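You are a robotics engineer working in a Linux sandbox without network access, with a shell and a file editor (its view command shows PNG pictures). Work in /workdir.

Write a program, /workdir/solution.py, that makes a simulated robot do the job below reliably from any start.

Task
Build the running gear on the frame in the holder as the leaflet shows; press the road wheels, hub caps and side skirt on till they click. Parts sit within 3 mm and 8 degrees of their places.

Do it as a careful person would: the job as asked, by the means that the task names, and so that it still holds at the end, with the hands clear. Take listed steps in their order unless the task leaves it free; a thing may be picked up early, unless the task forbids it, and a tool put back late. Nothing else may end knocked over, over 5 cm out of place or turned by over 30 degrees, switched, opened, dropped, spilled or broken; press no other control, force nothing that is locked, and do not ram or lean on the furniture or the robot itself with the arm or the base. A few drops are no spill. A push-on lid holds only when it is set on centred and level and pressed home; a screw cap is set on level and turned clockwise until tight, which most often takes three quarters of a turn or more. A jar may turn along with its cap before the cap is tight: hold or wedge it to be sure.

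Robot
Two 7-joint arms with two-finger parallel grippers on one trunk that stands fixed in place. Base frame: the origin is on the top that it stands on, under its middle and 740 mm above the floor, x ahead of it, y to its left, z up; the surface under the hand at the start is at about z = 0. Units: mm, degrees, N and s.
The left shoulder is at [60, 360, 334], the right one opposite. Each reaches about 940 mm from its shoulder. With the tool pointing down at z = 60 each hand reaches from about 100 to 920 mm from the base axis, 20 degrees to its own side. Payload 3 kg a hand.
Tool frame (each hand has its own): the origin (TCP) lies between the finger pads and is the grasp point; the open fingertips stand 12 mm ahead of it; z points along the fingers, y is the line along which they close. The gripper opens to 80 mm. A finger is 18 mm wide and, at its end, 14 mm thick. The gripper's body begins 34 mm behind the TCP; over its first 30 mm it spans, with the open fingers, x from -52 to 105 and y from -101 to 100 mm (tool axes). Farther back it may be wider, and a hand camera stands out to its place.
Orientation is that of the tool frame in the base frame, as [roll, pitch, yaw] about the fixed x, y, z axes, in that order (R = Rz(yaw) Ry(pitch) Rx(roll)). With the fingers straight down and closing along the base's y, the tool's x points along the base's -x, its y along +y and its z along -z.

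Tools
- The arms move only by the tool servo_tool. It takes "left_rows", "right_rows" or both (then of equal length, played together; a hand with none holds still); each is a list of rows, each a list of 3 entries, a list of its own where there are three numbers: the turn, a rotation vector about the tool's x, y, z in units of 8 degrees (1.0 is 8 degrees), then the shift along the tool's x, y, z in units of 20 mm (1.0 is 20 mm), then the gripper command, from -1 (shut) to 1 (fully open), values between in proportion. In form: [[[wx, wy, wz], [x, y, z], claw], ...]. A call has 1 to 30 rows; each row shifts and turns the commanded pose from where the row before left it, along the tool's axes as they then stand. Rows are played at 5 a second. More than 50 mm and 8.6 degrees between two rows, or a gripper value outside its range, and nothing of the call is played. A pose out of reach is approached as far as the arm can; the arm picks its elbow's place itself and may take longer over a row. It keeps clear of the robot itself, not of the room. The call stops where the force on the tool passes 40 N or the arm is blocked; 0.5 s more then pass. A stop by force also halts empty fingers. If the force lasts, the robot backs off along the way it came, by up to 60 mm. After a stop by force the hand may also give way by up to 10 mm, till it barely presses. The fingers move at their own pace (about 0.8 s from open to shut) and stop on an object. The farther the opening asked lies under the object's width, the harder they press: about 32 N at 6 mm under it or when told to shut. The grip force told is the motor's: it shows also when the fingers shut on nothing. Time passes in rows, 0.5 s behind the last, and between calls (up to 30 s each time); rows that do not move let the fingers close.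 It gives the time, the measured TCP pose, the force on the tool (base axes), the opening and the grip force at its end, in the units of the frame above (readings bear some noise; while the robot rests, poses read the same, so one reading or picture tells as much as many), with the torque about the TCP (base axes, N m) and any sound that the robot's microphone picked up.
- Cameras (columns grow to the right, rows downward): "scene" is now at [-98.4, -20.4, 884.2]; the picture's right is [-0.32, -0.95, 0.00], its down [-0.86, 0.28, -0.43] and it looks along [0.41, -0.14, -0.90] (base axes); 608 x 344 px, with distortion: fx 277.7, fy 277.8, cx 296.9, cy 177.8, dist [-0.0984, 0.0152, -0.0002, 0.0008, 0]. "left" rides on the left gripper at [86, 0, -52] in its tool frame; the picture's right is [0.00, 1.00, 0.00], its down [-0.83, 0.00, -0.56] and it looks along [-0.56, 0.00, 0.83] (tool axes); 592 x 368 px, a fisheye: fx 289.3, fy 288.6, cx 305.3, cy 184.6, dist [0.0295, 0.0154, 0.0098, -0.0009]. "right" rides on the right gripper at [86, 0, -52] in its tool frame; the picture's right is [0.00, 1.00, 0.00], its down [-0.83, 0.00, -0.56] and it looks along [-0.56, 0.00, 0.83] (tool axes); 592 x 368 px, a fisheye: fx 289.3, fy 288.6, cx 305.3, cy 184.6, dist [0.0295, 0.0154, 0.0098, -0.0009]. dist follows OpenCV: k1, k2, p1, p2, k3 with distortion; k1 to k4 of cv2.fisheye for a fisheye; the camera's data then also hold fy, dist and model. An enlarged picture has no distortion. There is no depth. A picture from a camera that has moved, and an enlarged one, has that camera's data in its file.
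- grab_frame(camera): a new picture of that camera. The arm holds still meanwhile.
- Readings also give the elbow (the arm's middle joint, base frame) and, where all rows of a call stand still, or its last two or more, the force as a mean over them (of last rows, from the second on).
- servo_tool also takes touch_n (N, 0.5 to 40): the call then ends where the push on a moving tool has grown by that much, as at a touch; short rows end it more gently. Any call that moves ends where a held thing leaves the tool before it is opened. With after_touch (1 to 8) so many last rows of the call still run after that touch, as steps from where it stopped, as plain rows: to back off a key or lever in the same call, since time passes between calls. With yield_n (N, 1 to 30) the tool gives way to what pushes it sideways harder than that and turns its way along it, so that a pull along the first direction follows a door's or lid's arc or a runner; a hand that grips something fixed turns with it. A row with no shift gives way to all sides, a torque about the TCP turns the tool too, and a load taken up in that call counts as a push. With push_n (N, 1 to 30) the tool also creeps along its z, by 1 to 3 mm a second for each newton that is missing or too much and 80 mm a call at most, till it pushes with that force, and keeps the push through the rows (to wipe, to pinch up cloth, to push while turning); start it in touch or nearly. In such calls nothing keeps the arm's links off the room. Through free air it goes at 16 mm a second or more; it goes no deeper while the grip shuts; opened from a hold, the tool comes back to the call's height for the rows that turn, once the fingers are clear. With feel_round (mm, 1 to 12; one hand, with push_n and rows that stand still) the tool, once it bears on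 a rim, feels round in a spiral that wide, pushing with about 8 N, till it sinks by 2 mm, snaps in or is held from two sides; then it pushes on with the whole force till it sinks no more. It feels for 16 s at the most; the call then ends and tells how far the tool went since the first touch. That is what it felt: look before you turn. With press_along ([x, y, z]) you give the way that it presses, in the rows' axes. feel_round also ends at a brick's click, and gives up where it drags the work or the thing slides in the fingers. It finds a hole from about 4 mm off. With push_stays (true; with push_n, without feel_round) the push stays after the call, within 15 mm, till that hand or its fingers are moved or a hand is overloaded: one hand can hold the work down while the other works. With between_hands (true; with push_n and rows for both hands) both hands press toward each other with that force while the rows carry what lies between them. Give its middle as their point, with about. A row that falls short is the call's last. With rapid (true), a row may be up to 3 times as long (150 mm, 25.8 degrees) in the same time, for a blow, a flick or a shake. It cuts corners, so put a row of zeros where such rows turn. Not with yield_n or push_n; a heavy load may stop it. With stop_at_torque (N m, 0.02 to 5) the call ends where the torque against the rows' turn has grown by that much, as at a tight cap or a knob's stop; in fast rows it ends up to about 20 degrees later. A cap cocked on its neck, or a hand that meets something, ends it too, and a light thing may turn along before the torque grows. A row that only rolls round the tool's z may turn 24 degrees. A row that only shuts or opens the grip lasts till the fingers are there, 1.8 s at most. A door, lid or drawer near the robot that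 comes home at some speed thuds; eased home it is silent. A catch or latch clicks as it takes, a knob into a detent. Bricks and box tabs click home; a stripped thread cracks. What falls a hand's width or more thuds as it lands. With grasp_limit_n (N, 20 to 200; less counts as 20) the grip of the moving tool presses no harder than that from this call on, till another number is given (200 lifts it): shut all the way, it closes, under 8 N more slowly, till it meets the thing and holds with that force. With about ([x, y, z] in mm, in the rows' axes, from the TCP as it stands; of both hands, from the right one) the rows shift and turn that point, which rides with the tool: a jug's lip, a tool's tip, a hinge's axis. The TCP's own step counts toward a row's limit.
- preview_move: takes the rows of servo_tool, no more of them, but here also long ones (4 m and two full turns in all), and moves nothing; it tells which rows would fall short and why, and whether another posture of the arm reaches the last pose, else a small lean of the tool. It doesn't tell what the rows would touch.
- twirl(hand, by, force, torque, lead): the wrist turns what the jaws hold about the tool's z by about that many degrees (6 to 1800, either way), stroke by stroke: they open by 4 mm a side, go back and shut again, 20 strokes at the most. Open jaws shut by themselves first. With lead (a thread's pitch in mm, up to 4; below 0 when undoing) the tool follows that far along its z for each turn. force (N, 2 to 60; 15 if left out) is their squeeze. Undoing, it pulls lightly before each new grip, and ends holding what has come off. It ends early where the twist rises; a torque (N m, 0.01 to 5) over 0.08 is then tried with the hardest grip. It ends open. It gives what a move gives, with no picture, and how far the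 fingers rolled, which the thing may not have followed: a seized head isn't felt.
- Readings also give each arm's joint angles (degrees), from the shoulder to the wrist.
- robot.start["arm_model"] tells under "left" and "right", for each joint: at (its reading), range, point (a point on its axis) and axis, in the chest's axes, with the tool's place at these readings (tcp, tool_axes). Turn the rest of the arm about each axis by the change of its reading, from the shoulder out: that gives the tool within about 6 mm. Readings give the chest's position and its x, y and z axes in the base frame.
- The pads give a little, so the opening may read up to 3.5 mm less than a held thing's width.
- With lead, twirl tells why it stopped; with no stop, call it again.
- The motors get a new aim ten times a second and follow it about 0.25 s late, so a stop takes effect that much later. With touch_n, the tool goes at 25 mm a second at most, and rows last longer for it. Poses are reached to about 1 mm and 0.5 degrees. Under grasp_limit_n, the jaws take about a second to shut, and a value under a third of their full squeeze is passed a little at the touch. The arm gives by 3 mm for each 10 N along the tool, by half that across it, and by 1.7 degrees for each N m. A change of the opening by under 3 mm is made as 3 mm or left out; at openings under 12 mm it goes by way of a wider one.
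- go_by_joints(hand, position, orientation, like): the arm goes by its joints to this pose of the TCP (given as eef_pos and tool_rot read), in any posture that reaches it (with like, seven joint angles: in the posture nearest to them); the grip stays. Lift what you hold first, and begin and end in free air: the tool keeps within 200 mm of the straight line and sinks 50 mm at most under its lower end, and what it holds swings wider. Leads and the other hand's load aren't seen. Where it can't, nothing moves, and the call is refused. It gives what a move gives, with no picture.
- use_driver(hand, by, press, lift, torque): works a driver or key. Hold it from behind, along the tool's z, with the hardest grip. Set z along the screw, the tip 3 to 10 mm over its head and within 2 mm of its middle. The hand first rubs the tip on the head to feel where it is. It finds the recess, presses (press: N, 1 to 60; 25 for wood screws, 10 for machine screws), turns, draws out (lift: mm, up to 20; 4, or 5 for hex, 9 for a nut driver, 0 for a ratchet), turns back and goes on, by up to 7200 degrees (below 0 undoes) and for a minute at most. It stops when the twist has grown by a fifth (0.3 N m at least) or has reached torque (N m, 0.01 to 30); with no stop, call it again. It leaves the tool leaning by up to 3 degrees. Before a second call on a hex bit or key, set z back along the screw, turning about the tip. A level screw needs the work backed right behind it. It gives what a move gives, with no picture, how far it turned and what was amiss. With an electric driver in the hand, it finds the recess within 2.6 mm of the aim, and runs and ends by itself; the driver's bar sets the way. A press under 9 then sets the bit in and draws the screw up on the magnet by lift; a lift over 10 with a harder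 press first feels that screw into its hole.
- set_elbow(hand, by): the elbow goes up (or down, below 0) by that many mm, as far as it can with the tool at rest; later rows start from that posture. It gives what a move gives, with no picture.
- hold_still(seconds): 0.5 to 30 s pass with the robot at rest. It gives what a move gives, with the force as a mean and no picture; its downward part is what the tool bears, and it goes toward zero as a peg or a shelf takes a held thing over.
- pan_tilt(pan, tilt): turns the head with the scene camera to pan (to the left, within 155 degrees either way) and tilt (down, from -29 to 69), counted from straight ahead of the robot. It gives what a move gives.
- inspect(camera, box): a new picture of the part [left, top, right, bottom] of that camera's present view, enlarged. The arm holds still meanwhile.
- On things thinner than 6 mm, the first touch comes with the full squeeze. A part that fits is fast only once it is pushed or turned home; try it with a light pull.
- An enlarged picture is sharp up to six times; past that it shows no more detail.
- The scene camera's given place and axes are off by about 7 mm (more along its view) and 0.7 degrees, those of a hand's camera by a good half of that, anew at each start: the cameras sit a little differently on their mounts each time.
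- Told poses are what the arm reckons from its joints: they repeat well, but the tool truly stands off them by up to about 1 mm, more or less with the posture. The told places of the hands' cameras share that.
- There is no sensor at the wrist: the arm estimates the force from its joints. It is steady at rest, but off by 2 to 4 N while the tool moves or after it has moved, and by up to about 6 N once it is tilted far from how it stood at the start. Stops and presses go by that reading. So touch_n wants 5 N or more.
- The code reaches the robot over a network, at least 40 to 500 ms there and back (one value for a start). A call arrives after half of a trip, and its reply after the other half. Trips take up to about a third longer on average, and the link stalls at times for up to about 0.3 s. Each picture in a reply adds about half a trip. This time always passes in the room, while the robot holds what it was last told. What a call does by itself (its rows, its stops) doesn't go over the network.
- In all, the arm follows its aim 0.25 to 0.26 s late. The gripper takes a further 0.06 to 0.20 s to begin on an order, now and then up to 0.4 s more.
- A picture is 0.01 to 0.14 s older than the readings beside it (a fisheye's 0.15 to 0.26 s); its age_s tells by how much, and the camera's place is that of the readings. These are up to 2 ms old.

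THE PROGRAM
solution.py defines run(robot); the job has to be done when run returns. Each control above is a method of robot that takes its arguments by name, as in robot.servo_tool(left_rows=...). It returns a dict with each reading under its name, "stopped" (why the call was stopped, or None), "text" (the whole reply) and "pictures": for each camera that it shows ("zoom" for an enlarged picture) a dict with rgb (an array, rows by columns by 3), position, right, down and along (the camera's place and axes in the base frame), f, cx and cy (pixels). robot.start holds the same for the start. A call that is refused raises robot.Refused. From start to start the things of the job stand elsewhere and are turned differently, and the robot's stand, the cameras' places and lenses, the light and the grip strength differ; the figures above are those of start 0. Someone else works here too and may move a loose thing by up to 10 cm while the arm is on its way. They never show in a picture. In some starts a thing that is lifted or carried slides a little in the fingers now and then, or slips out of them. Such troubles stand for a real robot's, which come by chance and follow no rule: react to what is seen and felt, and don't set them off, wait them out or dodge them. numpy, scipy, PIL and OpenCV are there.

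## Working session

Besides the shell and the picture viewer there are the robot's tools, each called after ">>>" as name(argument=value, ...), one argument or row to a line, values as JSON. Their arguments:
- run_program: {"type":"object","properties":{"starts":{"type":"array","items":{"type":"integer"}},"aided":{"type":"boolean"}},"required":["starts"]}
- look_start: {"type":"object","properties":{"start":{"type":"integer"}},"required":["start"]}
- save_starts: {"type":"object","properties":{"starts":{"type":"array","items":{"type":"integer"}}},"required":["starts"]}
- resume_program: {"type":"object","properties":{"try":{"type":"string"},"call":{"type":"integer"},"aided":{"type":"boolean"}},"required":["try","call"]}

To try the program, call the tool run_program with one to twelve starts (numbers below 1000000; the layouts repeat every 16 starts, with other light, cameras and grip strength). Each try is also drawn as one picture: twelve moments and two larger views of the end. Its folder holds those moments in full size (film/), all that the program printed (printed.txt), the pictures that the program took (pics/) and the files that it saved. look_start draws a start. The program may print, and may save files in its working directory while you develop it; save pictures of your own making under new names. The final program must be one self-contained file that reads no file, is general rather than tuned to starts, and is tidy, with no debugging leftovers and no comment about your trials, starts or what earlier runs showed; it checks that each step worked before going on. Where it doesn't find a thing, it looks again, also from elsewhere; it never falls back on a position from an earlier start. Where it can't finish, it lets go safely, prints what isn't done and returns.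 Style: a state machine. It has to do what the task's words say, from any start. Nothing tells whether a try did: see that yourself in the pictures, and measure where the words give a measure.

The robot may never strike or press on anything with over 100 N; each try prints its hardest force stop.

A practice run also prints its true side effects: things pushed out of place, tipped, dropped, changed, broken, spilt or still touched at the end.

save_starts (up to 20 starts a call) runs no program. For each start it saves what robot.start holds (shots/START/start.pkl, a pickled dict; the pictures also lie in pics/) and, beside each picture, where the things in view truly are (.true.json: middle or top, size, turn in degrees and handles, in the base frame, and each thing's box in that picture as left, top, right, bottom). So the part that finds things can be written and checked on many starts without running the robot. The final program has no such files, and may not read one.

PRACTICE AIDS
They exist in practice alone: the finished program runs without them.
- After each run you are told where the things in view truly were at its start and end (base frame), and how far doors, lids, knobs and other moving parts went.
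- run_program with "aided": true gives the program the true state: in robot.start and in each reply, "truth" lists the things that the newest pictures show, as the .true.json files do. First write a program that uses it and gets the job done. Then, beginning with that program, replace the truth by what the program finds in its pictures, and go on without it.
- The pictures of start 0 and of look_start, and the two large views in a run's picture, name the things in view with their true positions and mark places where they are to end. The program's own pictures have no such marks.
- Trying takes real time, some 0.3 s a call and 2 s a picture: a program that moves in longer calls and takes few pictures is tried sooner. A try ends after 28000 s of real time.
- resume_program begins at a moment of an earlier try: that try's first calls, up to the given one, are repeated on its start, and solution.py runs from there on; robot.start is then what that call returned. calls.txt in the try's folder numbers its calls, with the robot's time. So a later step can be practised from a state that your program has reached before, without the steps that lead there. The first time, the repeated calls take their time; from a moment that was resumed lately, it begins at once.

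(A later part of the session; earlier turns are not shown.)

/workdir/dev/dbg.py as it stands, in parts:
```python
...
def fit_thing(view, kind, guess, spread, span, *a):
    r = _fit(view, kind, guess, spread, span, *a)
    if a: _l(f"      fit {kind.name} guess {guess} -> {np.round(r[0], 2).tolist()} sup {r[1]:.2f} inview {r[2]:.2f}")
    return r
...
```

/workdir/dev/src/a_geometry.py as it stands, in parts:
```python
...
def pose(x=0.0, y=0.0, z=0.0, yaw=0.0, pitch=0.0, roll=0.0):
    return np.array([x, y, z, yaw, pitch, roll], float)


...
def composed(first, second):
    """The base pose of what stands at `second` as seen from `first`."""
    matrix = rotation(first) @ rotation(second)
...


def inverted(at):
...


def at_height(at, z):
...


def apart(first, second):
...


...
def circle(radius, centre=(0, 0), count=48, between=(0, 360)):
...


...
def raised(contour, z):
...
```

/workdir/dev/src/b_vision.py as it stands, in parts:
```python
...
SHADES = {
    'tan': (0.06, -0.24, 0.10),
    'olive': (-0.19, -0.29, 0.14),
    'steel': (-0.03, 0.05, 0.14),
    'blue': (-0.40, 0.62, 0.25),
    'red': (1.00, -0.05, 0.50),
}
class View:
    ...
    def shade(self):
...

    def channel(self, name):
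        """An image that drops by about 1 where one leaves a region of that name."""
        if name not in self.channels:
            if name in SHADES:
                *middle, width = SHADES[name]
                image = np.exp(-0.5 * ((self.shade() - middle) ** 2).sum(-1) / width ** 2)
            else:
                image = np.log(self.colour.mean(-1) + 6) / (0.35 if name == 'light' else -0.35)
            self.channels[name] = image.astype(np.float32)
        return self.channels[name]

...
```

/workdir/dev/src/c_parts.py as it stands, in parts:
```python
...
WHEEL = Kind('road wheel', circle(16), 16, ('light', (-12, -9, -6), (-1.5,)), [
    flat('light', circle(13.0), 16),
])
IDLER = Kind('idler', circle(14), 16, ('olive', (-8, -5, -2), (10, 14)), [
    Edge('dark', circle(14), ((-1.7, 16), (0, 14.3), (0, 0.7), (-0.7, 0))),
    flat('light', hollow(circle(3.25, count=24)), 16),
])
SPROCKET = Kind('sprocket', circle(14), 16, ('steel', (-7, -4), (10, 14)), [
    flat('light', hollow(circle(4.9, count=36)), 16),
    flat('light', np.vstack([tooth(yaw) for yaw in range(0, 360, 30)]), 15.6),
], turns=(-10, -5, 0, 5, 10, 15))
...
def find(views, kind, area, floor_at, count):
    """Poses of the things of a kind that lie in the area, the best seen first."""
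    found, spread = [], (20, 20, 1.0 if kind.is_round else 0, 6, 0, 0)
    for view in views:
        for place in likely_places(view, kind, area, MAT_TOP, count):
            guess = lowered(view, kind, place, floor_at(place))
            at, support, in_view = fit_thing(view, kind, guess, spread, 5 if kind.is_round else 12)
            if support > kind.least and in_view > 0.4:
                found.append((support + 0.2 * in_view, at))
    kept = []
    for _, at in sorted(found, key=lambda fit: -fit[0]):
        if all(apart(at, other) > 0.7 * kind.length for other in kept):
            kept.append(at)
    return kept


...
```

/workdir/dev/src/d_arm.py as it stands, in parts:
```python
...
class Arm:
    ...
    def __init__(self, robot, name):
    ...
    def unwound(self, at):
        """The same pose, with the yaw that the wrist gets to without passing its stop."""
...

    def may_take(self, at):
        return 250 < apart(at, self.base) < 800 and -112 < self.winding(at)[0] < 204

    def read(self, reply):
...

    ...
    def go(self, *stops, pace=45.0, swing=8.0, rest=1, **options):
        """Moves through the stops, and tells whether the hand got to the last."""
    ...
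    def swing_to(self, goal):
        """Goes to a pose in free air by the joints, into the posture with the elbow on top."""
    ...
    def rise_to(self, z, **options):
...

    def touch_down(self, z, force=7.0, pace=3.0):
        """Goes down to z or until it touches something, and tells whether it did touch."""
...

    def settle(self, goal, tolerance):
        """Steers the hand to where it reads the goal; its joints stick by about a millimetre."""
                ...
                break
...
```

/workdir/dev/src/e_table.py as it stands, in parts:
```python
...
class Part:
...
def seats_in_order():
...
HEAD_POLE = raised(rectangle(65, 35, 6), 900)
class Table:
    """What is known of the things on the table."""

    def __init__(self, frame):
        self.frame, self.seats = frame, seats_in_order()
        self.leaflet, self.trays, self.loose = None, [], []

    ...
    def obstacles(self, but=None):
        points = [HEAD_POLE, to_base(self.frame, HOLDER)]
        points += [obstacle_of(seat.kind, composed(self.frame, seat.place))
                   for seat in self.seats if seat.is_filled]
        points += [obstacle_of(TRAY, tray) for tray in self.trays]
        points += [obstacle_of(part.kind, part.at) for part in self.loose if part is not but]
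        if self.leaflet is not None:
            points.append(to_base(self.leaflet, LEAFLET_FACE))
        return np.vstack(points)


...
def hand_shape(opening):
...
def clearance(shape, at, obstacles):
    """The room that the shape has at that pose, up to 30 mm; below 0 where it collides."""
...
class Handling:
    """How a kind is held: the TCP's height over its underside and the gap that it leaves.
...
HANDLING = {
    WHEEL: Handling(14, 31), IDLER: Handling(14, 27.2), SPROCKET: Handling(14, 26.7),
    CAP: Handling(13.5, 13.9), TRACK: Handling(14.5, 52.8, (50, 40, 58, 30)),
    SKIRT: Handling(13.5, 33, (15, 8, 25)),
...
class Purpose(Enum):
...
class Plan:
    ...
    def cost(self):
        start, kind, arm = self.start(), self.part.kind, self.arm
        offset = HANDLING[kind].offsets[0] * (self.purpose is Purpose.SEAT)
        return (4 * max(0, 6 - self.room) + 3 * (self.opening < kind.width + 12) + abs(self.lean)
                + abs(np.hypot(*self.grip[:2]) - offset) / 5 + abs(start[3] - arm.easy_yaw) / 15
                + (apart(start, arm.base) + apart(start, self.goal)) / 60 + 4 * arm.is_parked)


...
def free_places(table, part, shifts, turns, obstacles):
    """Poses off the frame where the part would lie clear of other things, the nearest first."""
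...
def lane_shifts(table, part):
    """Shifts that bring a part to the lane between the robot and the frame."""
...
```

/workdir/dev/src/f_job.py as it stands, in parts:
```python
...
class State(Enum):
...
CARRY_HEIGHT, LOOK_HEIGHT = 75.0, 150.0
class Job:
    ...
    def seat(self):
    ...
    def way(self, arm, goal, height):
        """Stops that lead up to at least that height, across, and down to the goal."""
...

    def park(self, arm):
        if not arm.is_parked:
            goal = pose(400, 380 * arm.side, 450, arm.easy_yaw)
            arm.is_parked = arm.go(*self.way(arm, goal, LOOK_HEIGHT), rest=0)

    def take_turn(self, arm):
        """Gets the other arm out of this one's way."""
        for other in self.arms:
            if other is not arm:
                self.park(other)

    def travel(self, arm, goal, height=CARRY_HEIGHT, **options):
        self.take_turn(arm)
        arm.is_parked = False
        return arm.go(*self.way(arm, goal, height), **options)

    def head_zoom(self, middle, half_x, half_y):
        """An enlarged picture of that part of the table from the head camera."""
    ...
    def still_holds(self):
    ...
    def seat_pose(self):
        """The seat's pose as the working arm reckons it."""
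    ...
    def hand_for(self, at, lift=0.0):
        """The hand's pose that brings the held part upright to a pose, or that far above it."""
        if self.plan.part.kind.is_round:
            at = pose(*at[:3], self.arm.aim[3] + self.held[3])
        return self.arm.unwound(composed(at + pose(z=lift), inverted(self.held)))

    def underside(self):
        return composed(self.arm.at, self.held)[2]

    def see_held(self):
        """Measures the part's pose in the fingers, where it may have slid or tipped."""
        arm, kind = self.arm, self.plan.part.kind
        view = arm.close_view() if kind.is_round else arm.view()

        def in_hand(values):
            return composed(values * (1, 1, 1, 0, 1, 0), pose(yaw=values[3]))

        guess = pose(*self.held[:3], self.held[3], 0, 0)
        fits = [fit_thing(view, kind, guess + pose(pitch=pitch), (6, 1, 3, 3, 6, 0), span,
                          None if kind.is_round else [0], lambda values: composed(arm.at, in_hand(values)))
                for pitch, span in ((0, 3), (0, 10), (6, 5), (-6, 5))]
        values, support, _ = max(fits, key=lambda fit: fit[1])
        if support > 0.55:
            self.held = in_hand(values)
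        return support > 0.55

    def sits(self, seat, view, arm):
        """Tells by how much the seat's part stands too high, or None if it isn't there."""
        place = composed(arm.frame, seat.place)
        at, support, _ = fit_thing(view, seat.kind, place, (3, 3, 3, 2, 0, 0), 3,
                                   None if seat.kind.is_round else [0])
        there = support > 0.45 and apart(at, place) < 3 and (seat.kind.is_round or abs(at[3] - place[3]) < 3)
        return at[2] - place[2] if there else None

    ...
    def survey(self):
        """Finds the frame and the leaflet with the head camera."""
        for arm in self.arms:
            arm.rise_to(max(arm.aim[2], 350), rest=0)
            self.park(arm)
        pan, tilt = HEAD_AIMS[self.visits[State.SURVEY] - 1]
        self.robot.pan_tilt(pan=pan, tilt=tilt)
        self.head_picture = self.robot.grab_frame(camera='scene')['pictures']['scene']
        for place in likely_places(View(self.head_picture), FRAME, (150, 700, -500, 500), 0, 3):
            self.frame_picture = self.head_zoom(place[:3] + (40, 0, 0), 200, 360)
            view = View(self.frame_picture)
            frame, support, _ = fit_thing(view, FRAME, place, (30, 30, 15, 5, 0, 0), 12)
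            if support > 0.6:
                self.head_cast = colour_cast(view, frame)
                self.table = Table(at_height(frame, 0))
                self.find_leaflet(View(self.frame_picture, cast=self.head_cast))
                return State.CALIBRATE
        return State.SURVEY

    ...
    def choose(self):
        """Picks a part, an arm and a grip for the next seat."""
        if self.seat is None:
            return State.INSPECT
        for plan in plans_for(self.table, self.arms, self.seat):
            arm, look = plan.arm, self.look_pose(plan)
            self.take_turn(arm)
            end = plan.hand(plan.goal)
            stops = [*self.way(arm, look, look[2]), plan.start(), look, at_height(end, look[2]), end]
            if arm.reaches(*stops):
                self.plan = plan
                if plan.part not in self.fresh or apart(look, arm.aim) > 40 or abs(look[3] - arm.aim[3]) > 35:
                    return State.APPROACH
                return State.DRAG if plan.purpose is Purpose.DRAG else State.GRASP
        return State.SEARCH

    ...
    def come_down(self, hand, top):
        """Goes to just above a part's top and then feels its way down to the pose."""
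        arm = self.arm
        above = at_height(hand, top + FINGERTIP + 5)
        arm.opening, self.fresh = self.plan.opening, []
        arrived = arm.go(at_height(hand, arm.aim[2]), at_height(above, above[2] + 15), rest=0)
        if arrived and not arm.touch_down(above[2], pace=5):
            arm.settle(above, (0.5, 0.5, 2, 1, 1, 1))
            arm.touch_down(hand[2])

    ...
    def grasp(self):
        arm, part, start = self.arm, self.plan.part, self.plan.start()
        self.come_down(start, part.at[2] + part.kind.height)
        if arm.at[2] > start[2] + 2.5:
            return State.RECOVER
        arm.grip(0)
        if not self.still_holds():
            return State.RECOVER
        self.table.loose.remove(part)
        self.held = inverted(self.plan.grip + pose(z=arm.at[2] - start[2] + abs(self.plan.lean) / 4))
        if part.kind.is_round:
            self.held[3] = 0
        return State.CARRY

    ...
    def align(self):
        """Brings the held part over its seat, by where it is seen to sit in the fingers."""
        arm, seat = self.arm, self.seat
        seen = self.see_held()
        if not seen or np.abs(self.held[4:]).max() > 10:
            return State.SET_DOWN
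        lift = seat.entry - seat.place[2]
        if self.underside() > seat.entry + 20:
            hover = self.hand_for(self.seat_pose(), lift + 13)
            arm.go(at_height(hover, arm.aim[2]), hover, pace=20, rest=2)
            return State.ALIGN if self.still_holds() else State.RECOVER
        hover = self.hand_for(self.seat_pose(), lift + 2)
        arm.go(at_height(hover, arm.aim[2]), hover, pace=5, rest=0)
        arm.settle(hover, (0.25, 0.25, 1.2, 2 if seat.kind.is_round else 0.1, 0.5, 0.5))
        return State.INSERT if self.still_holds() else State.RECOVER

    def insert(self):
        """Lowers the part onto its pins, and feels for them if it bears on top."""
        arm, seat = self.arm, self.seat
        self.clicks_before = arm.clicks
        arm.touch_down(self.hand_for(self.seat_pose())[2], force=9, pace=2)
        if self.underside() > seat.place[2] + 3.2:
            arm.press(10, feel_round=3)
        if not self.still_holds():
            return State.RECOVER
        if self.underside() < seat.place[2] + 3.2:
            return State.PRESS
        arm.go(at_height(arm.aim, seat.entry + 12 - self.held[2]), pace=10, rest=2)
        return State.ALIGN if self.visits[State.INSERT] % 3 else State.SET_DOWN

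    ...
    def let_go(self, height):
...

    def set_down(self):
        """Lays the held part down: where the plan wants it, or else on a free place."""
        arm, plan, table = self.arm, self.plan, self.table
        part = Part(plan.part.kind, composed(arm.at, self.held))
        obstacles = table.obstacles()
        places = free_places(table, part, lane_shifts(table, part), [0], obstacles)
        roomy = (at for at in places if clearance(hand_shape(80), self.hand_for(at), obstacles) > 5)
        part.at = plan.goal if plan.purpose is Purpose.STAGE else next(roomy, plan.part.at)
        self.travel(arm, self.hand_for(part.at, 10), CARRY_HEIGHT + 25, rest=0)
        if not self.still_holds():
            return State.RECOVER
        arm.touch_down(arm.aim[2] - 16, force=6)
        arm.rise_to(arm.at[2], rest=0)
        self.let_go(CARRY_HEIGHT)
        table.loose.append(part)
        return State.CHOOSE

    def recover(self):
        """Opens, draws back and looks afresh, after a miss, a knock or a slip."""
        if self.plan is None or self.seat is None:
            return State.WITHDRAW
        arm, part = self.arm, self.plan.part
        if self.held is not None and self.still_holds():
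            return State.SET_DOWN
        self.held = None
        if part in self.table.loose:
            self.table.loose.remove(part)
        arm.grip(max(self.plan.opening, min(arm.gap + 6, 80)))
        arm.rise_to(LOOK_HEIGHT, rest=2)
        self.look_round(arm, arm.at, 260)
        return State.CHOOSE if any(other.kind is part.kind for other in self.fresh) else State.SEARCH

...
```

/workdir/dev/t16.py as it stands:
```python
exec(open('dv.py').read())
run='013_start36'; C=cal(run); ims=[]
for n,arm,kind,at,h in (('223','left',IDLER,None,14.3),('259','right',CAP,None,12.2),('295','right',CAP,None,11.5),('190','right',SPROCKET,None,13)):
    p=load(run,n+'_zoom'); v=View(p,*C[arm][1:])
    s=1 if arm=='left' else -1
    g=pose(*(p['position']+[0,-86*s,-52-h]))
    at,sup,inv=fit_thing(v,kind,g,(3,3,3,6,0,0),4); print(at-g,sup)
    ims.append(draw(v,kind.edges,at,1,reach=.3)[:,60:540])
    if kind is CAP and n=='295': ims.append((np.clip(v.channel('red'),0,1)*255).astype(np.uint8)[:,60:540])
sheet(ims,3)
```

View /workdir/pics/a.png

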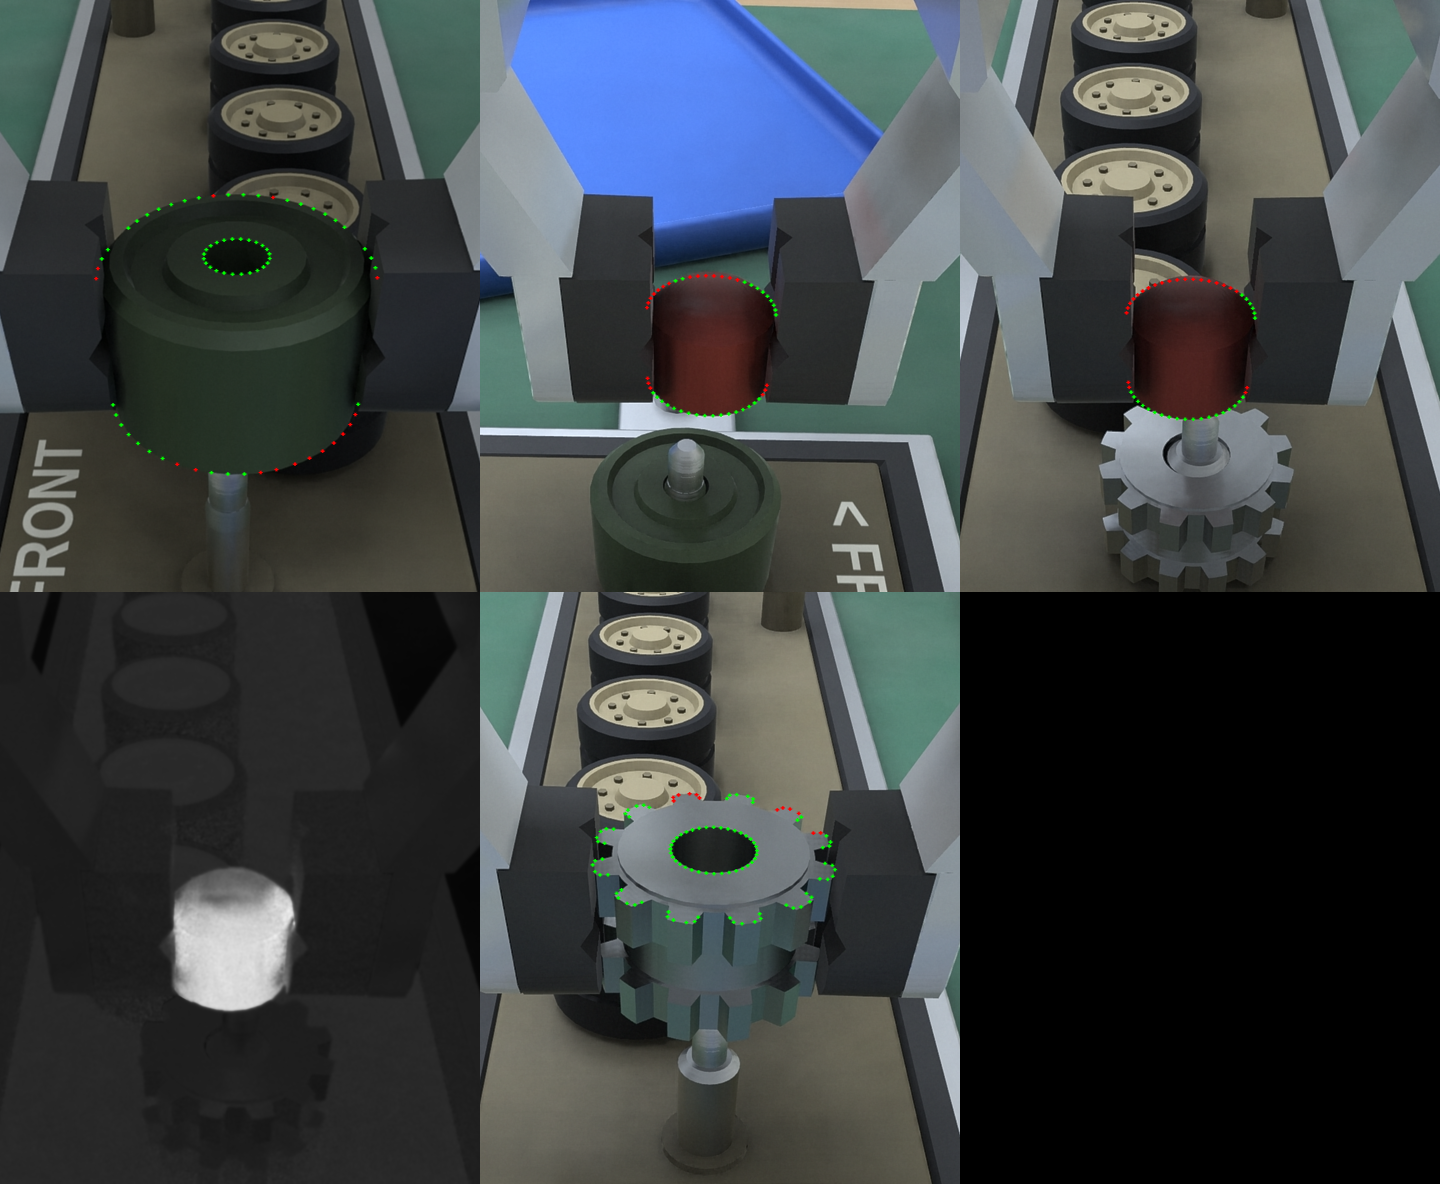

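```bash
cd /workdir/dev; python3 - <<'E'
def sub(p,*pairs):
    s=open(p).read()
    for a,b in pairs:
        assert a in s,(p,a)
        s=s.replace(a,b)
    open(p,'w').write(s)
open('sub.py','w').write('''def sub(p,*pairs):
    p='/workdir/dev/src/'+p; s=open(p).read()
    for a,b in pairs:
        assert a in s,(p,a)
        s=s.replace(a,b)
    open(p,'w').write(s)
def between(p,a,b,new):
    p='/workdir/dev/src/'+p; s=open(p).read(); i=s.index(a); j=s.index(b,i)
    open(p,'w').write(s[:i]+new+s[j:])
''')
exec(open('sub.py').read())
sub('b_vision.py',("'red': (1.00, -0.05, 0.50)","'red': (0.55, -0.03, 0.22)"),
("""                image = np.exp(-0.5 * ((self.shade() - middle) ** 2).sum(-1) / width ** 2)""",
"""                shade = np.minimum(self.shade(), (SHADES['red'][0], SHADES['blue'][1]))
                image = np.exp(-0.5 * ((shade - middle) ** 2).sum(-1) / width ** 2)"""))
sub('c_parts.py',("((-1.7, 16), (0, 14.3), (0, 0.7), (-0.7, 0))","((-1.2, 16), (0, 14.8), (0, 0.4), (-0.4, 0))"),
("(20, 20, 1.0 if kind.is_round else 0, 6, 0, 0)","(20, 20, 0.2 if kind.is_round else 0, 6, 0, 0)"))
sub('e_table.py',("""    def __init__(self, frame):
        self.frame, self.seats = frame, seats_in_order()
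""","""    def __init__(self, frame, arms):
        self.frame, self.seats = frame, seats_in_order()
        self.robot_body = np.vstack([HEAD_POLE, *(raised(circle(100, arm.base), 400) for arm in arms)])
"""),("points = [HEAD_POLE, to_base","points = [self.robot_body, to_base"),
("CAP: Handling(13.5, 13.9)","CAP: Handling(14.5, 13.9)"),
("""    WHEEL: Handling(14, 31), IDLER: Handling(14, 27.2), SPROCKET: Handling(14, 26.7),""","""    WHEEL: Handling(14.5, 30.8), IDLER: Handling(14.5, 27), SPROCKET: Handling(14.5, 26.8),"""),
("""        return (4 * max(0, 6 - self.room) + 3 *""","""        return (4 * max(0, 6 - self.room) - self.room / 10 + 3 *"""),
("""(apart(start, arm.base) + apart(start, self.goal)) / 60 + 4 * arm.is_parked)""","""(apart(start, arm.base) + apart(start, self.goal)) / 60 + 2 * arm.is_parked)"""))
sub('d_arm.py',("250 < apart(at, self.base) < 800","252 < apart(at, self.base) < 850"))
between('f_job.py','    def park(self, arm):','    def take_turn','''    def hub(self, arm):
        """A pose in free air over the frame, from which the arm may move by its joints."""
        return pose(self.table.frame[0] - 20, self.table.frame[1], 170, arm.easy_yaw)

    def park(self, arm):
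        if not arm.is_parked:
            if self.table:
                arm.go(*self.way(arm, self.hub(arm), CARRY_HEIGHT), rest=0)
            arm.is_parked = arm.swing_to(pose(400, 380 * arm.side, 450, arm.easy_yaw))

    def untwist(self, arm):
        """Work near its own base winds an arm's shoulder up; this brings the elbow back on top."""
        if arm.is_twisted:
            arm.go(*self.way(arm, self.hub(arm), CARRY_HEIGHT + 25), rest=0)
            arm.swing_to(self.hub(arm))

''')
sub('f_job.py',("Table(at_height(frame, 0))","Table(at_height(frame, 0), self.arms)"),
("""        arm.is_parked = False
        return""","""        arm.is_parked = False
        if apart(goal, arm.aim) > 100:
            self.untwist(arm)
        return"""),
("""        if self.plan.part.kind.is_round:
            at = pose(*at[:3], self.arm.aim[3] + self.held[3])
        return self.arm.unwound(composed(at + pose(z=lift), inverted(self.held)))
""","""        return self.arm.unwound(composed(at + pose(z=lift), inverted(self.held)))

    def hand_over_seat(self, lift):
        place = self.seat_pose()
        if self.seat.kind.is_round:
            place[3] = self.arm.aim[3] + self.held[3]
        return self.hand_for(place, lift)
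"""),
("self.hand_for(self.seat_pose(), lift + 13)","self.hand_over_seat(lift + 13)"),
("self.hand_for(self.seat_pose(), lift + 2)","self.hand_over_seat(lift + 2)"),
("self.hand_for(self.seat_pose())[2]","self.hand_over_seat(0)[2]"),
("""        if part.kind.is_round:
            self.held[3] = 0
""",""),
("""            arm.settle(above, (0.5, 0.5, 2, 1, 1, 1))
            arm.touch_down(hand[2])""","""            arm.settle(above, (0.5, 0.5, 3, 1, 1, 1))
            arm.touch_down(hand[2] + max(0.0, arm.aim[2] - arm.at[2]))"""),
("""        if self.seat is None:
            return State.INSPECT
""","""        if self.seat is None:
            return State.INSPECT
        if self.plan and not self.fresh:
            self.untwist(self.arm)
"""))
between('f_job.py',"        guess = pose(*self.held[:3]","    def sits(",'''        guess, spread = pose(*self.held[:4]), (5, 2, 1.5, 3, 1.5 if kind.is_round else 6, 0)
        fits = [fit_thing(view, kind, guess + pose(pitch=pitch), spread, span,
                          None if kind.is_round else [0], lambda values: composed(arm.at, in_hand(values)))
                for pitch, span in ((0, 3), (0, 10), (6, 5), (-6, 5))]
        values, support, _ = max(fits, key=lambda fit: fit[1] - abs(fit[0][4]) / 100)
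        if kind.is_round:
            values[3] = guess[3]
        if support > 0.45:
            self.held = in_hand(values)
        return support > 0.45

''')
between('f_job.py',"    def set_down(self):","    def recover(",'''    def set_down(self):
        """Lays the held part down: where the plan wants it, where it lay, or on a free place."""
        arm, plan, table = self.arm, self.plan, self.table
        part, obstacles = plan.part, table.obstacles()
        places = [plan.goal] * (plan.purpose is Purpose.STAGE) + [part.at]
        places += free_places(table, part, lane_shifts(table, part), [0, 90, -90, 180], obstacles)
        opening = part.kind.width + 8
        for at in places:
            hand = self.hand_for(at)
            if arm.may_take(hand) and clearance(hand_shape(opening), hand, obstacles) > 5:
                break
        arrived = self.travel(arm, hand + pose(z=12), CARRY_HEIGHT + 25, rest=0)
        if not self.still_holds():
            return State.RECOVER
        if not (arm.touch_down(hand[2] - 8, force=6) and self.underside() < at[2] + 15 or arrived):
            return State.SET_DOWN
        arm.rise_to(arm.at[2], rest=0)
        table.loose.append(Part(part.kind, at))
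        self.let_go(CARRY_HEIGHT)
        return State.CHOOSE

''')
E
sed -i 's/tb=Table(P(\[t for t in T if KEY\[t\[.name.\]\] is FRAME\]\[0\],0))/tb=Table(P([t for t in T if KEY[t["name"]] is FRAME][0],0),arms_for(s))/' t15.py; python3 t15.py | cut -c1-150 | head -16; python3 t16.py; sed -i "s/if name == 'choose' and p: x = f\"/if name == 'choose' and p: x = f\"/; s/x = f\"at {p.arm.at} gap {p.arm.gap}\"/x = f\"at {p.arm.at} gap {p.arm.gap} tw {int(p.arm.is_twisted)}\"/" dbg.py; sh mk.sh dev/dbg.py
```

```text
0 l0 l0 r0 r0 r0 l0 r0 l0 r-0 NONE rear hub cap | track SEAT l off50 u203 r19.5 o16 L0 | side  DRAG r off0 u-26 r22.7 o46 L0 d[-16, 0, -7] | side  SEA
1 l-0 l0 l-0 r0 r0 r-0 r0 l-0 l-0 r0 | track SEAT l off50 u196 r18.4 o16 L0 | side  DRAG l off0 u-46 r18.0 o46 L0 d[-20, 0, -8] | side  STAGE l off0 u
2 l0 l-0 r0 r0 r-0 r0 r0 l-0 l-15 r0 | track SEAT l off50 u18 r30.0 o16 L-4 | side  SEAT r off25 u64 r3.3 o6 L0 0.5
3 l0 l0 l0 r0 r0 l0 r0 l-0 l0 r0 | track SEAT r off58 u24 r6.0 o16 L0 | side  SEAT l off15 u28 r7.0 o16 L0 0.5
4 l0 l0 r0 r-0 r0 r0 r0 l-0 r0 r45 | track SEAT l off50 u178 r27.5 o16 L0 | side  DRAG l off0 u-29 r15.0 o46 L0 d[-26, 0, 5] | side  SEAT l off15 u55 
5 l0 l0 l0 r-0 r-15 l-0 r-0 l0 l-0 l0 | track SEAT l off50 u11 r29.5 o16 L0 | side  DRAG l off0 u-48 r15.0 o46 L0 d[10, 0, -6] | side  SEAT l off15 u5
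6 r0 r0 l-0 l-0 l-0 l-30 r-0 l0 l15 NONE rear hub cap | track SEAT l off50 u199 r30.0 o16 L0 | side  DRAG l off0 u-39 r12.5 o46 L0 d[-38, 0, 2] | side
7 r0 r0 l-0 l0 l0 l-15 r0 l0 l0 l-45 | track SEAT l off50 u190 r15.5 o16 L0 | side  DRAG l off0 u-44 r21.0 o46 L0 d[-14, 0, -7] | side  SEAT l off15 u
8 l0 l-0 r0 l0 l-30 r30 r0 l0 r-45 l-60 | track SEAT l off50 u32 r23.9 o16 L0 | side  SEAT r off15 u41 r3.3 o16 L-4 0.5
9 l0 l-0 r0 r0 r0 l-0 r-0 l-0 r0 NONE rear hub cap | track SEAT r off50 u31 r29.5 o16 L0 | side  DRAG r off0 u-44 r15.0 o46 L0 d[-14, 0, 2] | side  ST
10 r0 l0 l0 l-0 r0 l-60 r0 l-0 l0 NONE rear hub cap | track SEAT r off50 u183 r30.0 o16 L0 | side  STAGE r off0 u68 r3.1 o16 L-4 d[-227, 26, 11] | sid
11 l0 l0 r0 r0 r0 r0 r0 l0 l0 r0 | track SEAT r off50 u22 r25.5 o16 L0 | side  DRAG r off0 u-37 r15.0 o46 L0 d[-20, 0, 3] | side  SEAT r off15 u56 r4.
12 l0 l-0 r0 r0 r0 r0 r0 l0 l0 r-15 | track SEAT l off50 u46 r10.8 o16 L0 | side  DRAG l off0 u-43 r15.0 o46 L0 d[-30, 0, -5] | side  SEAT l off15 u52
13 r0 r0 l0 l0 l0 l-30 r-0 l0 l-0 l-45 | track SEAT l off50 u179 r27.1 o16 L0 | side  DRAG l off0 u-39 r15.0 o46 L0 d[-16, 0, -6] | side  STAGE l off0
14 l0 l0 r0 l-0 r30 l-60 r0 l-0 r0 l-60 | track SEAT l off50 u-3 r26.5 o16 L0 | side  SEAT r off25 u42 r4.7 o16 L-4 0.5
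15 l0 l0 r0 l-0 l-30 r0 r-0 l-0 l0 l-60 | track SEAT l off50 u-4 r21.3 o16 L0 | side  DRAG l off0 u-35 r15.0 o46 L0 d[-32, 0, 3] | side  SEAT l off15 
[0.11 0.12 1.2  0.   0.   0.  ] 0.77827954
[ 0.83 -1.83  1.81  0.    0.    0.  ] 0.65058106
[-0.4  -3.17  0.11  0.    0.    0.  ] 0.7366217
[-0.2   1.    0.24 14.04  0.    0.  ] 0.89254767
```

>>> run_program(
  starts=[36],
)

```text
start 36: the program ran to its end; ended at 397 s after 256 calls; force stops 0; side effects: none; picture: runs/016_start36/film.png
truly, at the start (base frame, mm): smooth idler middle [317.0, 344.0, 14.0], turned -70.0 degrees; toothed sprocket middle [482.0, -399.0, 14.0], turned -96.0 degrees; moulded track middle [199.0, -12.0, 10.0], turned 113.0 degrees; big road wheel middle [230.0, 235.0, 14.0], turned -70.0 degrees; big road wheel middle [305.0, 263.0, 14.0], turned -70.0 degrees; big road wheel middle [380.0, 291.0, 14.0], turned -70.0 degrees; big road wheel middle [370.0, -316.0, 14.0], turned -96.0 degrees; big road wheel middle [450.0, -324.0, 14.0], turned -96.0 degrees; big road wheel middle [529.0, -332.0, 14.0], turned -96.0 degrees; hub cap middle [403.0, -391.0, 11.0], turned -96.0 degrees; side skirt middle [497.0, 62.0, 6.0], turned -95.0 degrees; leaflet middle [648.0, -10.0, 133.0], turned -90.0 degrees; blue kitting tray middle [292.0, 297.0, 7.0], turned -70.0 degrees; track side frame middle [380.0, -10.0, 25.0], turned -90.0 degrees
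truly, at the end (base frame, mm): smooth idler middle [381.0, 129.0, 23.0], turned -84.0 degrees; toothed sprocket middle [381.0, -149.0, 23.0], turned -96.0 degrees; moulded track middle [199.0, -12.0, 10.0], turned 113.0 degrees; big road wheel middle [369.0, -110.0, 23.0], turned -89.0 degrees; big road wheel middle [369.0, 10.0, 23.0], turned -70.0 degrees; big road wheel middle [369.0, 50.0, 23.0], turned -70.0 degrees; big road wheel middle [369.0, 90.0, 23.0], turned -89.0 degrees; big road wheel middle [369.0, -30.0, 23.0], turned -97.0 degrees; big road wheel middle [369.0, -70.0, 23.0], turned -97.0 degrees; hub cap middle [403.0, -391.0, 11.0], turned -96.0 degrees; side skirt middle [497.0, 62.0, 6.0], turned -95.0 degrees; blue kitting tray middle [446.0, -360.0, 7.0], turned -96.0 degrees
Not done: front hub cap, rear hub cap, track, side skirt
```

```bash
cd /workdir; ls runs; wc dev/src/*; tail -n 60 runs/016_start36/log.txt
```

```text
002_start1
003_start4
004_start4
005_start4
006_start4
007_start4
008_start5
009_start1
009_start17
010_start32
010_start34
010_start35
010_start36
010_start38
010_start39
010_start40
010_start42
010_start44
010_start45
010_start46
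010_start47
011_start32
012_start34
012_start35
012_start36
012_start38
012_start39
012_start40
012_start42
012_start45
012_start46
013_start36
014_start36
015_start44
016_start36
  111   518  4021 dev/src/a_geometry.py
  204  1248 10125 dev/src/b_vision.py
  184  1051  7986 dev/src/c_parts.py
  137   674  6380 dev/src/d_arm.py
  296  1582 12869 dev/src/e_table.py
  455  2162 20334 dev/src/f_job.py
 1387  7235 61715 total
 240.7 #164-165 choose -> GRASP sprocket SEAT right part [ 481.  -400.5    6.   -15.2] start [ 481.  -400.5   20.5   89.8    0.     0. ] open 44 room 24.5 goal [ 380.2 -149.1   15.   -15. ]
      #167 {'touch_n': 7.0} pos [ 480.9 -401.    39.1] F [ 0.7 -0.5  0.6] gap 43.5 heard None stop None
      #170 {'touch_n': 7.0} pos [ 480.7 -400.    20.8] F [ 0.   0.5 -1.7] gap 43.5 heard None stop None
 249.5 #165-171 grasp -> CARRY at [ 480.5 -399.9   20.6   89.8   -0.2    0. ] gap 27.0 tw 0 part-seat [ 100.9 -250.7   -9. ]
 252.3 #171-172 carry -> ALIGN at [ 380.  -149.4   62.    89.8   -0.2    0.1] gap 27.0 tw 0 part-seat [ 0.4 -0.2 32.4]
      fit sprocket guess [   0.     0.   -14.6 -105.     0.     0. ] -> [-0.41, 1.66, -14.78, -105.8, 0.08, 0.0] sup 0.89 inview 1.00
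      fit sprocket guess [   0.     0.   -14.6 -105.     0.     0. ] -> [-0.42, 1.66, -14.78, -105.77, 0.09, 0.0] sup 0.89 inview 1.00
      fit sprocket guess [   0.     0.   -14.6 -105.     6.     0. ] -> [-0.71, 1.67, -14.65, -105.8, 0.34, 0.0] sup 0.88 inview 1.00
      fit sprocket guess [   0.     0.   -14.6 -105.    -6.     0. ] -> [-0.05, 1.64, -14.94, -105.72, -0.18, 0.0] sup 0.90 inview 1.00
 259.6 #172-179 align -> INSERT at [ 381.6 -149.4   53.5   89.8    0.3    0.1] gap 27.0 tw 0 part-seat [ 0.3 -0.4 23.6]
      #180 {'touch_n': 9} pos [ 381.4 -149.8   30. ] F [-1.4  0.1 -0.3] gap 27.0 heard None stop stopped in row 13 (right hand): the force on the tool changed by as much as was asked; the commanded pose now 
 263.3 #179-180 insert -> PRESS at [ 381.4 -149.8   30.    89.8    0.3    0.1] gap 27.0 tw 0 part-seat [ 0.1 -0.8  0.1]
      #181 {'push_n': 8} pos [ 381.5 -149.8   30. ] F [-3.2 -1.   6.1] gap 27.0 heard None stop None
 266.4 #180-182 press -> RELEASE at [ 381.5 -149.8   30.    89.8    0.3    0.1] gap 27.0 tw 0 part-seat [ 0.2 -0.8  0.1]
 270.4 #182-185 release -> CHECK at [ 381.3 -149.4   84.5   89.8    0.3    0.1] gap 36.0 tw 0
      fit sprocket guess [ 379.6 -149.1   15.    -0.1    0.     0. ] -> [380.32, -150.93, 16.61, 13.81, 0.0, 0.0] sup 1.00 inview 1.00
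 270.4 #185-186 check -> CHOOSE at [ 381.3 -149.4   84.5   89.8    0.3    0.1] gap 36.0 tw 0
 274.7 #186-189 choose -> APPROACH idler SEAT left part [317.7 344.6   5.8   0. ] start [317.7 344.6  20.3 -75.    0.    0. ] open 44 room 28.7 goal [ 380.7  128.9   15.  -375. ]
 279.4 #189-191 approach -> CHOOSE idle[317.3 344.7   5.8]
 279.4 #191-192 choose -> GRASP idler SEAT left part [317.3 344.7   5.8   0. ] start [317.3 344.7  20.3 -75.    0.    0. ] open 44 room 29.0 goal [ 380.7  128.9   15.  -375. ]
      #194 {'touch_n': 7.0} pos [317.  343.6  38.5] F [-1.4 -1.7  3. ] gap 43.8 heard None stop None
      #196 {'touch_n': 7.0} pos [317.5 344.8  20.4] F [-1.6 -0.3 -1.8] gap 43.8 heard None stop None
 287.1 #192-197 grasp -> CARRY at [317.5 344.8  20.4 -74.9  -0.2  -0.2] gap 27.0 tw 1 part-seat [-64.  215.9  -9.2]
 296.5 #197-200 carry -> ALIGN at [380.8 129.3  61.  -89.9   0.    0.1] gap 27.0 tw 0 part-seat [-0.6  0.4 31.4]
      fit idler guess [   0.     0.   -14.6 -285.     0.     0. ] -> [-0.11, 0.5, -13.44, -285.0, 0.45, 0.0] sup 0.85 inview 1.00
      fit idler guess [   0.     0.   -14.6 -285.     0.     0. ] -> [-0.11, 0.5, -13.44, -285.0, 0.45, 0.0] sup 0.85 inview 1.00
      fit idler guess [   0.     0.   -14.6 -285.     6.     0. ] -> [-0.25, 0.5, -13.38, -285.0, 0.74, 0.0] sup 0.85 inview 1.00
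      fit idler guess [   0.     0.   -14.6 -285.    -6.     0. ] -> [0.05, 0.5, -13.51, -285.0, 0.13, 0.0] sup 0.85 inview 1.00
 298.1 #200-202 align -> INSERT at [380.8 129.   52.3 -89.9   0.    0.2] gap 27.0 tw 0 part-seat [-0.1  0.1 23.8]
      #203 {'touch_n': 9} pos [380.8 129.   29.7] F [-0.1 -0.3  0.2] gap 27.0 heard None stop stopped in row 13 (left hand): the force on the tool changed by as much as was asked; the commanded pose now l
 301.7 #202-203 insert -> PRESS at [380.8 129.   29.7 -89.9   0.    0.1] gap 27.0 tw 0 part-seat [-0.1  0.1  1.2]
      #204 {'push_n': 8} pos [380.9 128.9  29.7] F [-2.3  1.3  8.9] gap 27.0 heard None stop None
 304.8 #203-205 press -> RELEASE at [380.9 128.9  29.7 -89.9   0.    0.1] gap 27.0 tw 0 part-seat [-0.   0.   1.2]
 308.4 #205-208 release -> CHECK at [380.4 128.7  85.3 -89.9   0.    0.1] gap 36.0 tw 0
      fit idler guess [381.4 128.9  15.   -0.1   0.    0. ] -> [380.98, 126.71, 10.96, -0.14, 0.0, 0.0] sup 0.57 inview 1.00
 308.4 #208-209 check -> CHOOSE at [380.4 128.7  85.3 -89.9   0.    0.1] gap 36.0 tw 0
 312.9 #209-212 choose -> APPROACH front hub cap SEAT right part [ 401.1 -391.9    6.     0. ] start [ 401.1 -391.9   20.5   90.     0.     0. ] open 31 room 21.1 goal [380.7 128.9  31.5   0. ]
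 316.6 #212-214 approach -> CHOOSE 
 316.6 #214-214 choose -> SEARCH front hub cap SEAT right part [ 401.1 -391.9    6.     0. ] start [ 401.1 -391.9   20.5   90.     0.     0. ] open 31 room 21.1 goal [380.7 128.9  31.5   0. ]
 322.0 #214-219 search -> CHOOSE hub [ 401.1 -391.9    6. ] trac[198.2 -11.6   2.  203.7] side[496.5  61.8   2.   -5.6]
 322.0 #219-220 choose -> APPROACH front hub cap SEAT right part [ 401.1 -391.9    6.     0. ] start [ 401.1 -391.9   20.5   90.     0.     0. ] open 31 room 21.2 goal [380.7 128.9  31.5   0. ]
 331.8 #220-222 approach -> CHOOSE 
 331.8 #222-222 choose -> SEARCH front hub cap SEAT right part [ 401.1 -391.9    6.     0. ] start [ 401.1 -391.9   20.5   90.     0.     0. ] open 31 room 21.2 goal [380.7 128.9  31.5   0. ]
 337.1 #222-227 search -> CHOOSE hub [ 401. -392.    6.] trac[198.2 -11.5   2.  203.7] side[496.5  61.8   2.   -5.6]
 337.1 #227-228 choose -> APPROACH front hub cap SEAT right part [ 401. -392.    6.    0.] start [ 401.  -392.    20.5   90.     0.     0. ] open 31 room 21.2 goal [380.7 128.9  31.5   0. ]
 346.8 #228-230 approach -> CHOOSE 
 346.8 #230-230 choose -> SEARCH front hub cap SEAT right part [ 401. -392.    6.    0.] start [ 401.  -392.    20.5   90.     0.     0. ] open 31 room 21.2 goal [380.7 128.9  31.5   0. ]
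 352.1 #230-235 search -> CHOOSE hub [ 401.1 -391.9    6. ] trac[198.2 -11.6   2.  203.7] side[496.5  61.8   2.   -5.6]
 352.1 #235-236 choose -> APPROACH front hub cap SEAT right part [ 401.1 -391.9    6.     0. ] start [ 401.1 -391.9   20.5   90.     0.     0. ] open 31 room 21.0 goal [380.7 128.9  31.5   0. ]
 362.3 #236-238 approach -> CHOOSE 
 362.3 #238-238 choose -> SEARCH front hub cap SEAT right part [ 401.1 -391.9    6.     0. ] start [ 401.1 -391.9   20.5   90.     0.     0. ] open 31 room 21.0 goal [380.7 128.9  31.5   0. ]
 367.7 #238-243 search -> CHOOSE hub [ 401.1 -391.9    6. ] trac[198.2 -11.6   2.  203.7] side[496.5  61.8   2.   -5.6]
 367.7 #243-244 choose -> APPROACH front hub cap SEAT right part [ 401.1 -391.9    6.     0. ] start [ 401.1 -391.9   20.5   90.     0.     0. ] open 31 room 21.0 goal [380.7 128.9  31.5   0. ]
 377.2 #244-246 approach -> CHOOSE 
 377.2 #246-246 choose -> SEARCH front hub cap SEAT right part [ 401.1 -391.9    6.     0. ] start [ 401.1 -391.9   20.5   90.     0.     0. ] open 31 room 21.0 goal [380.7 128.9  31.5   0. ]
 382.5 #246-251 search -> CHOOSE hub [ 401.  -391.8    6. ] trac[198.3 -11.6   2.  203.7] side[496.4  61.8   2.   -5.6]
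 382.5 #251-252 choose -> APPROACH front hub cap SEAT right part [ 401.  -391.8    6.     0. ] start [ 401.  -391.8   20.5   90.     0.     0. ] open 31 room 21.0 goal [380.7 128.9  31.5   0. ]
 392.0 #252-254 approach -> CHOOSE 
 392.0 #254-254 choose -> SEARCH front hub cap SEAT right part [ 401.  -391.8    6.     0. ] start [ 401.  -391.8   20.5   90.     0.     0. ] open 31 room 21.0 goal [380.7 128.9  31.5   0. ]
 397.4 #254-256 withdraw -> END at [ 399.9 -380.5  450.4   89.8    0.     0. ] gap 30.9 tw 0
```

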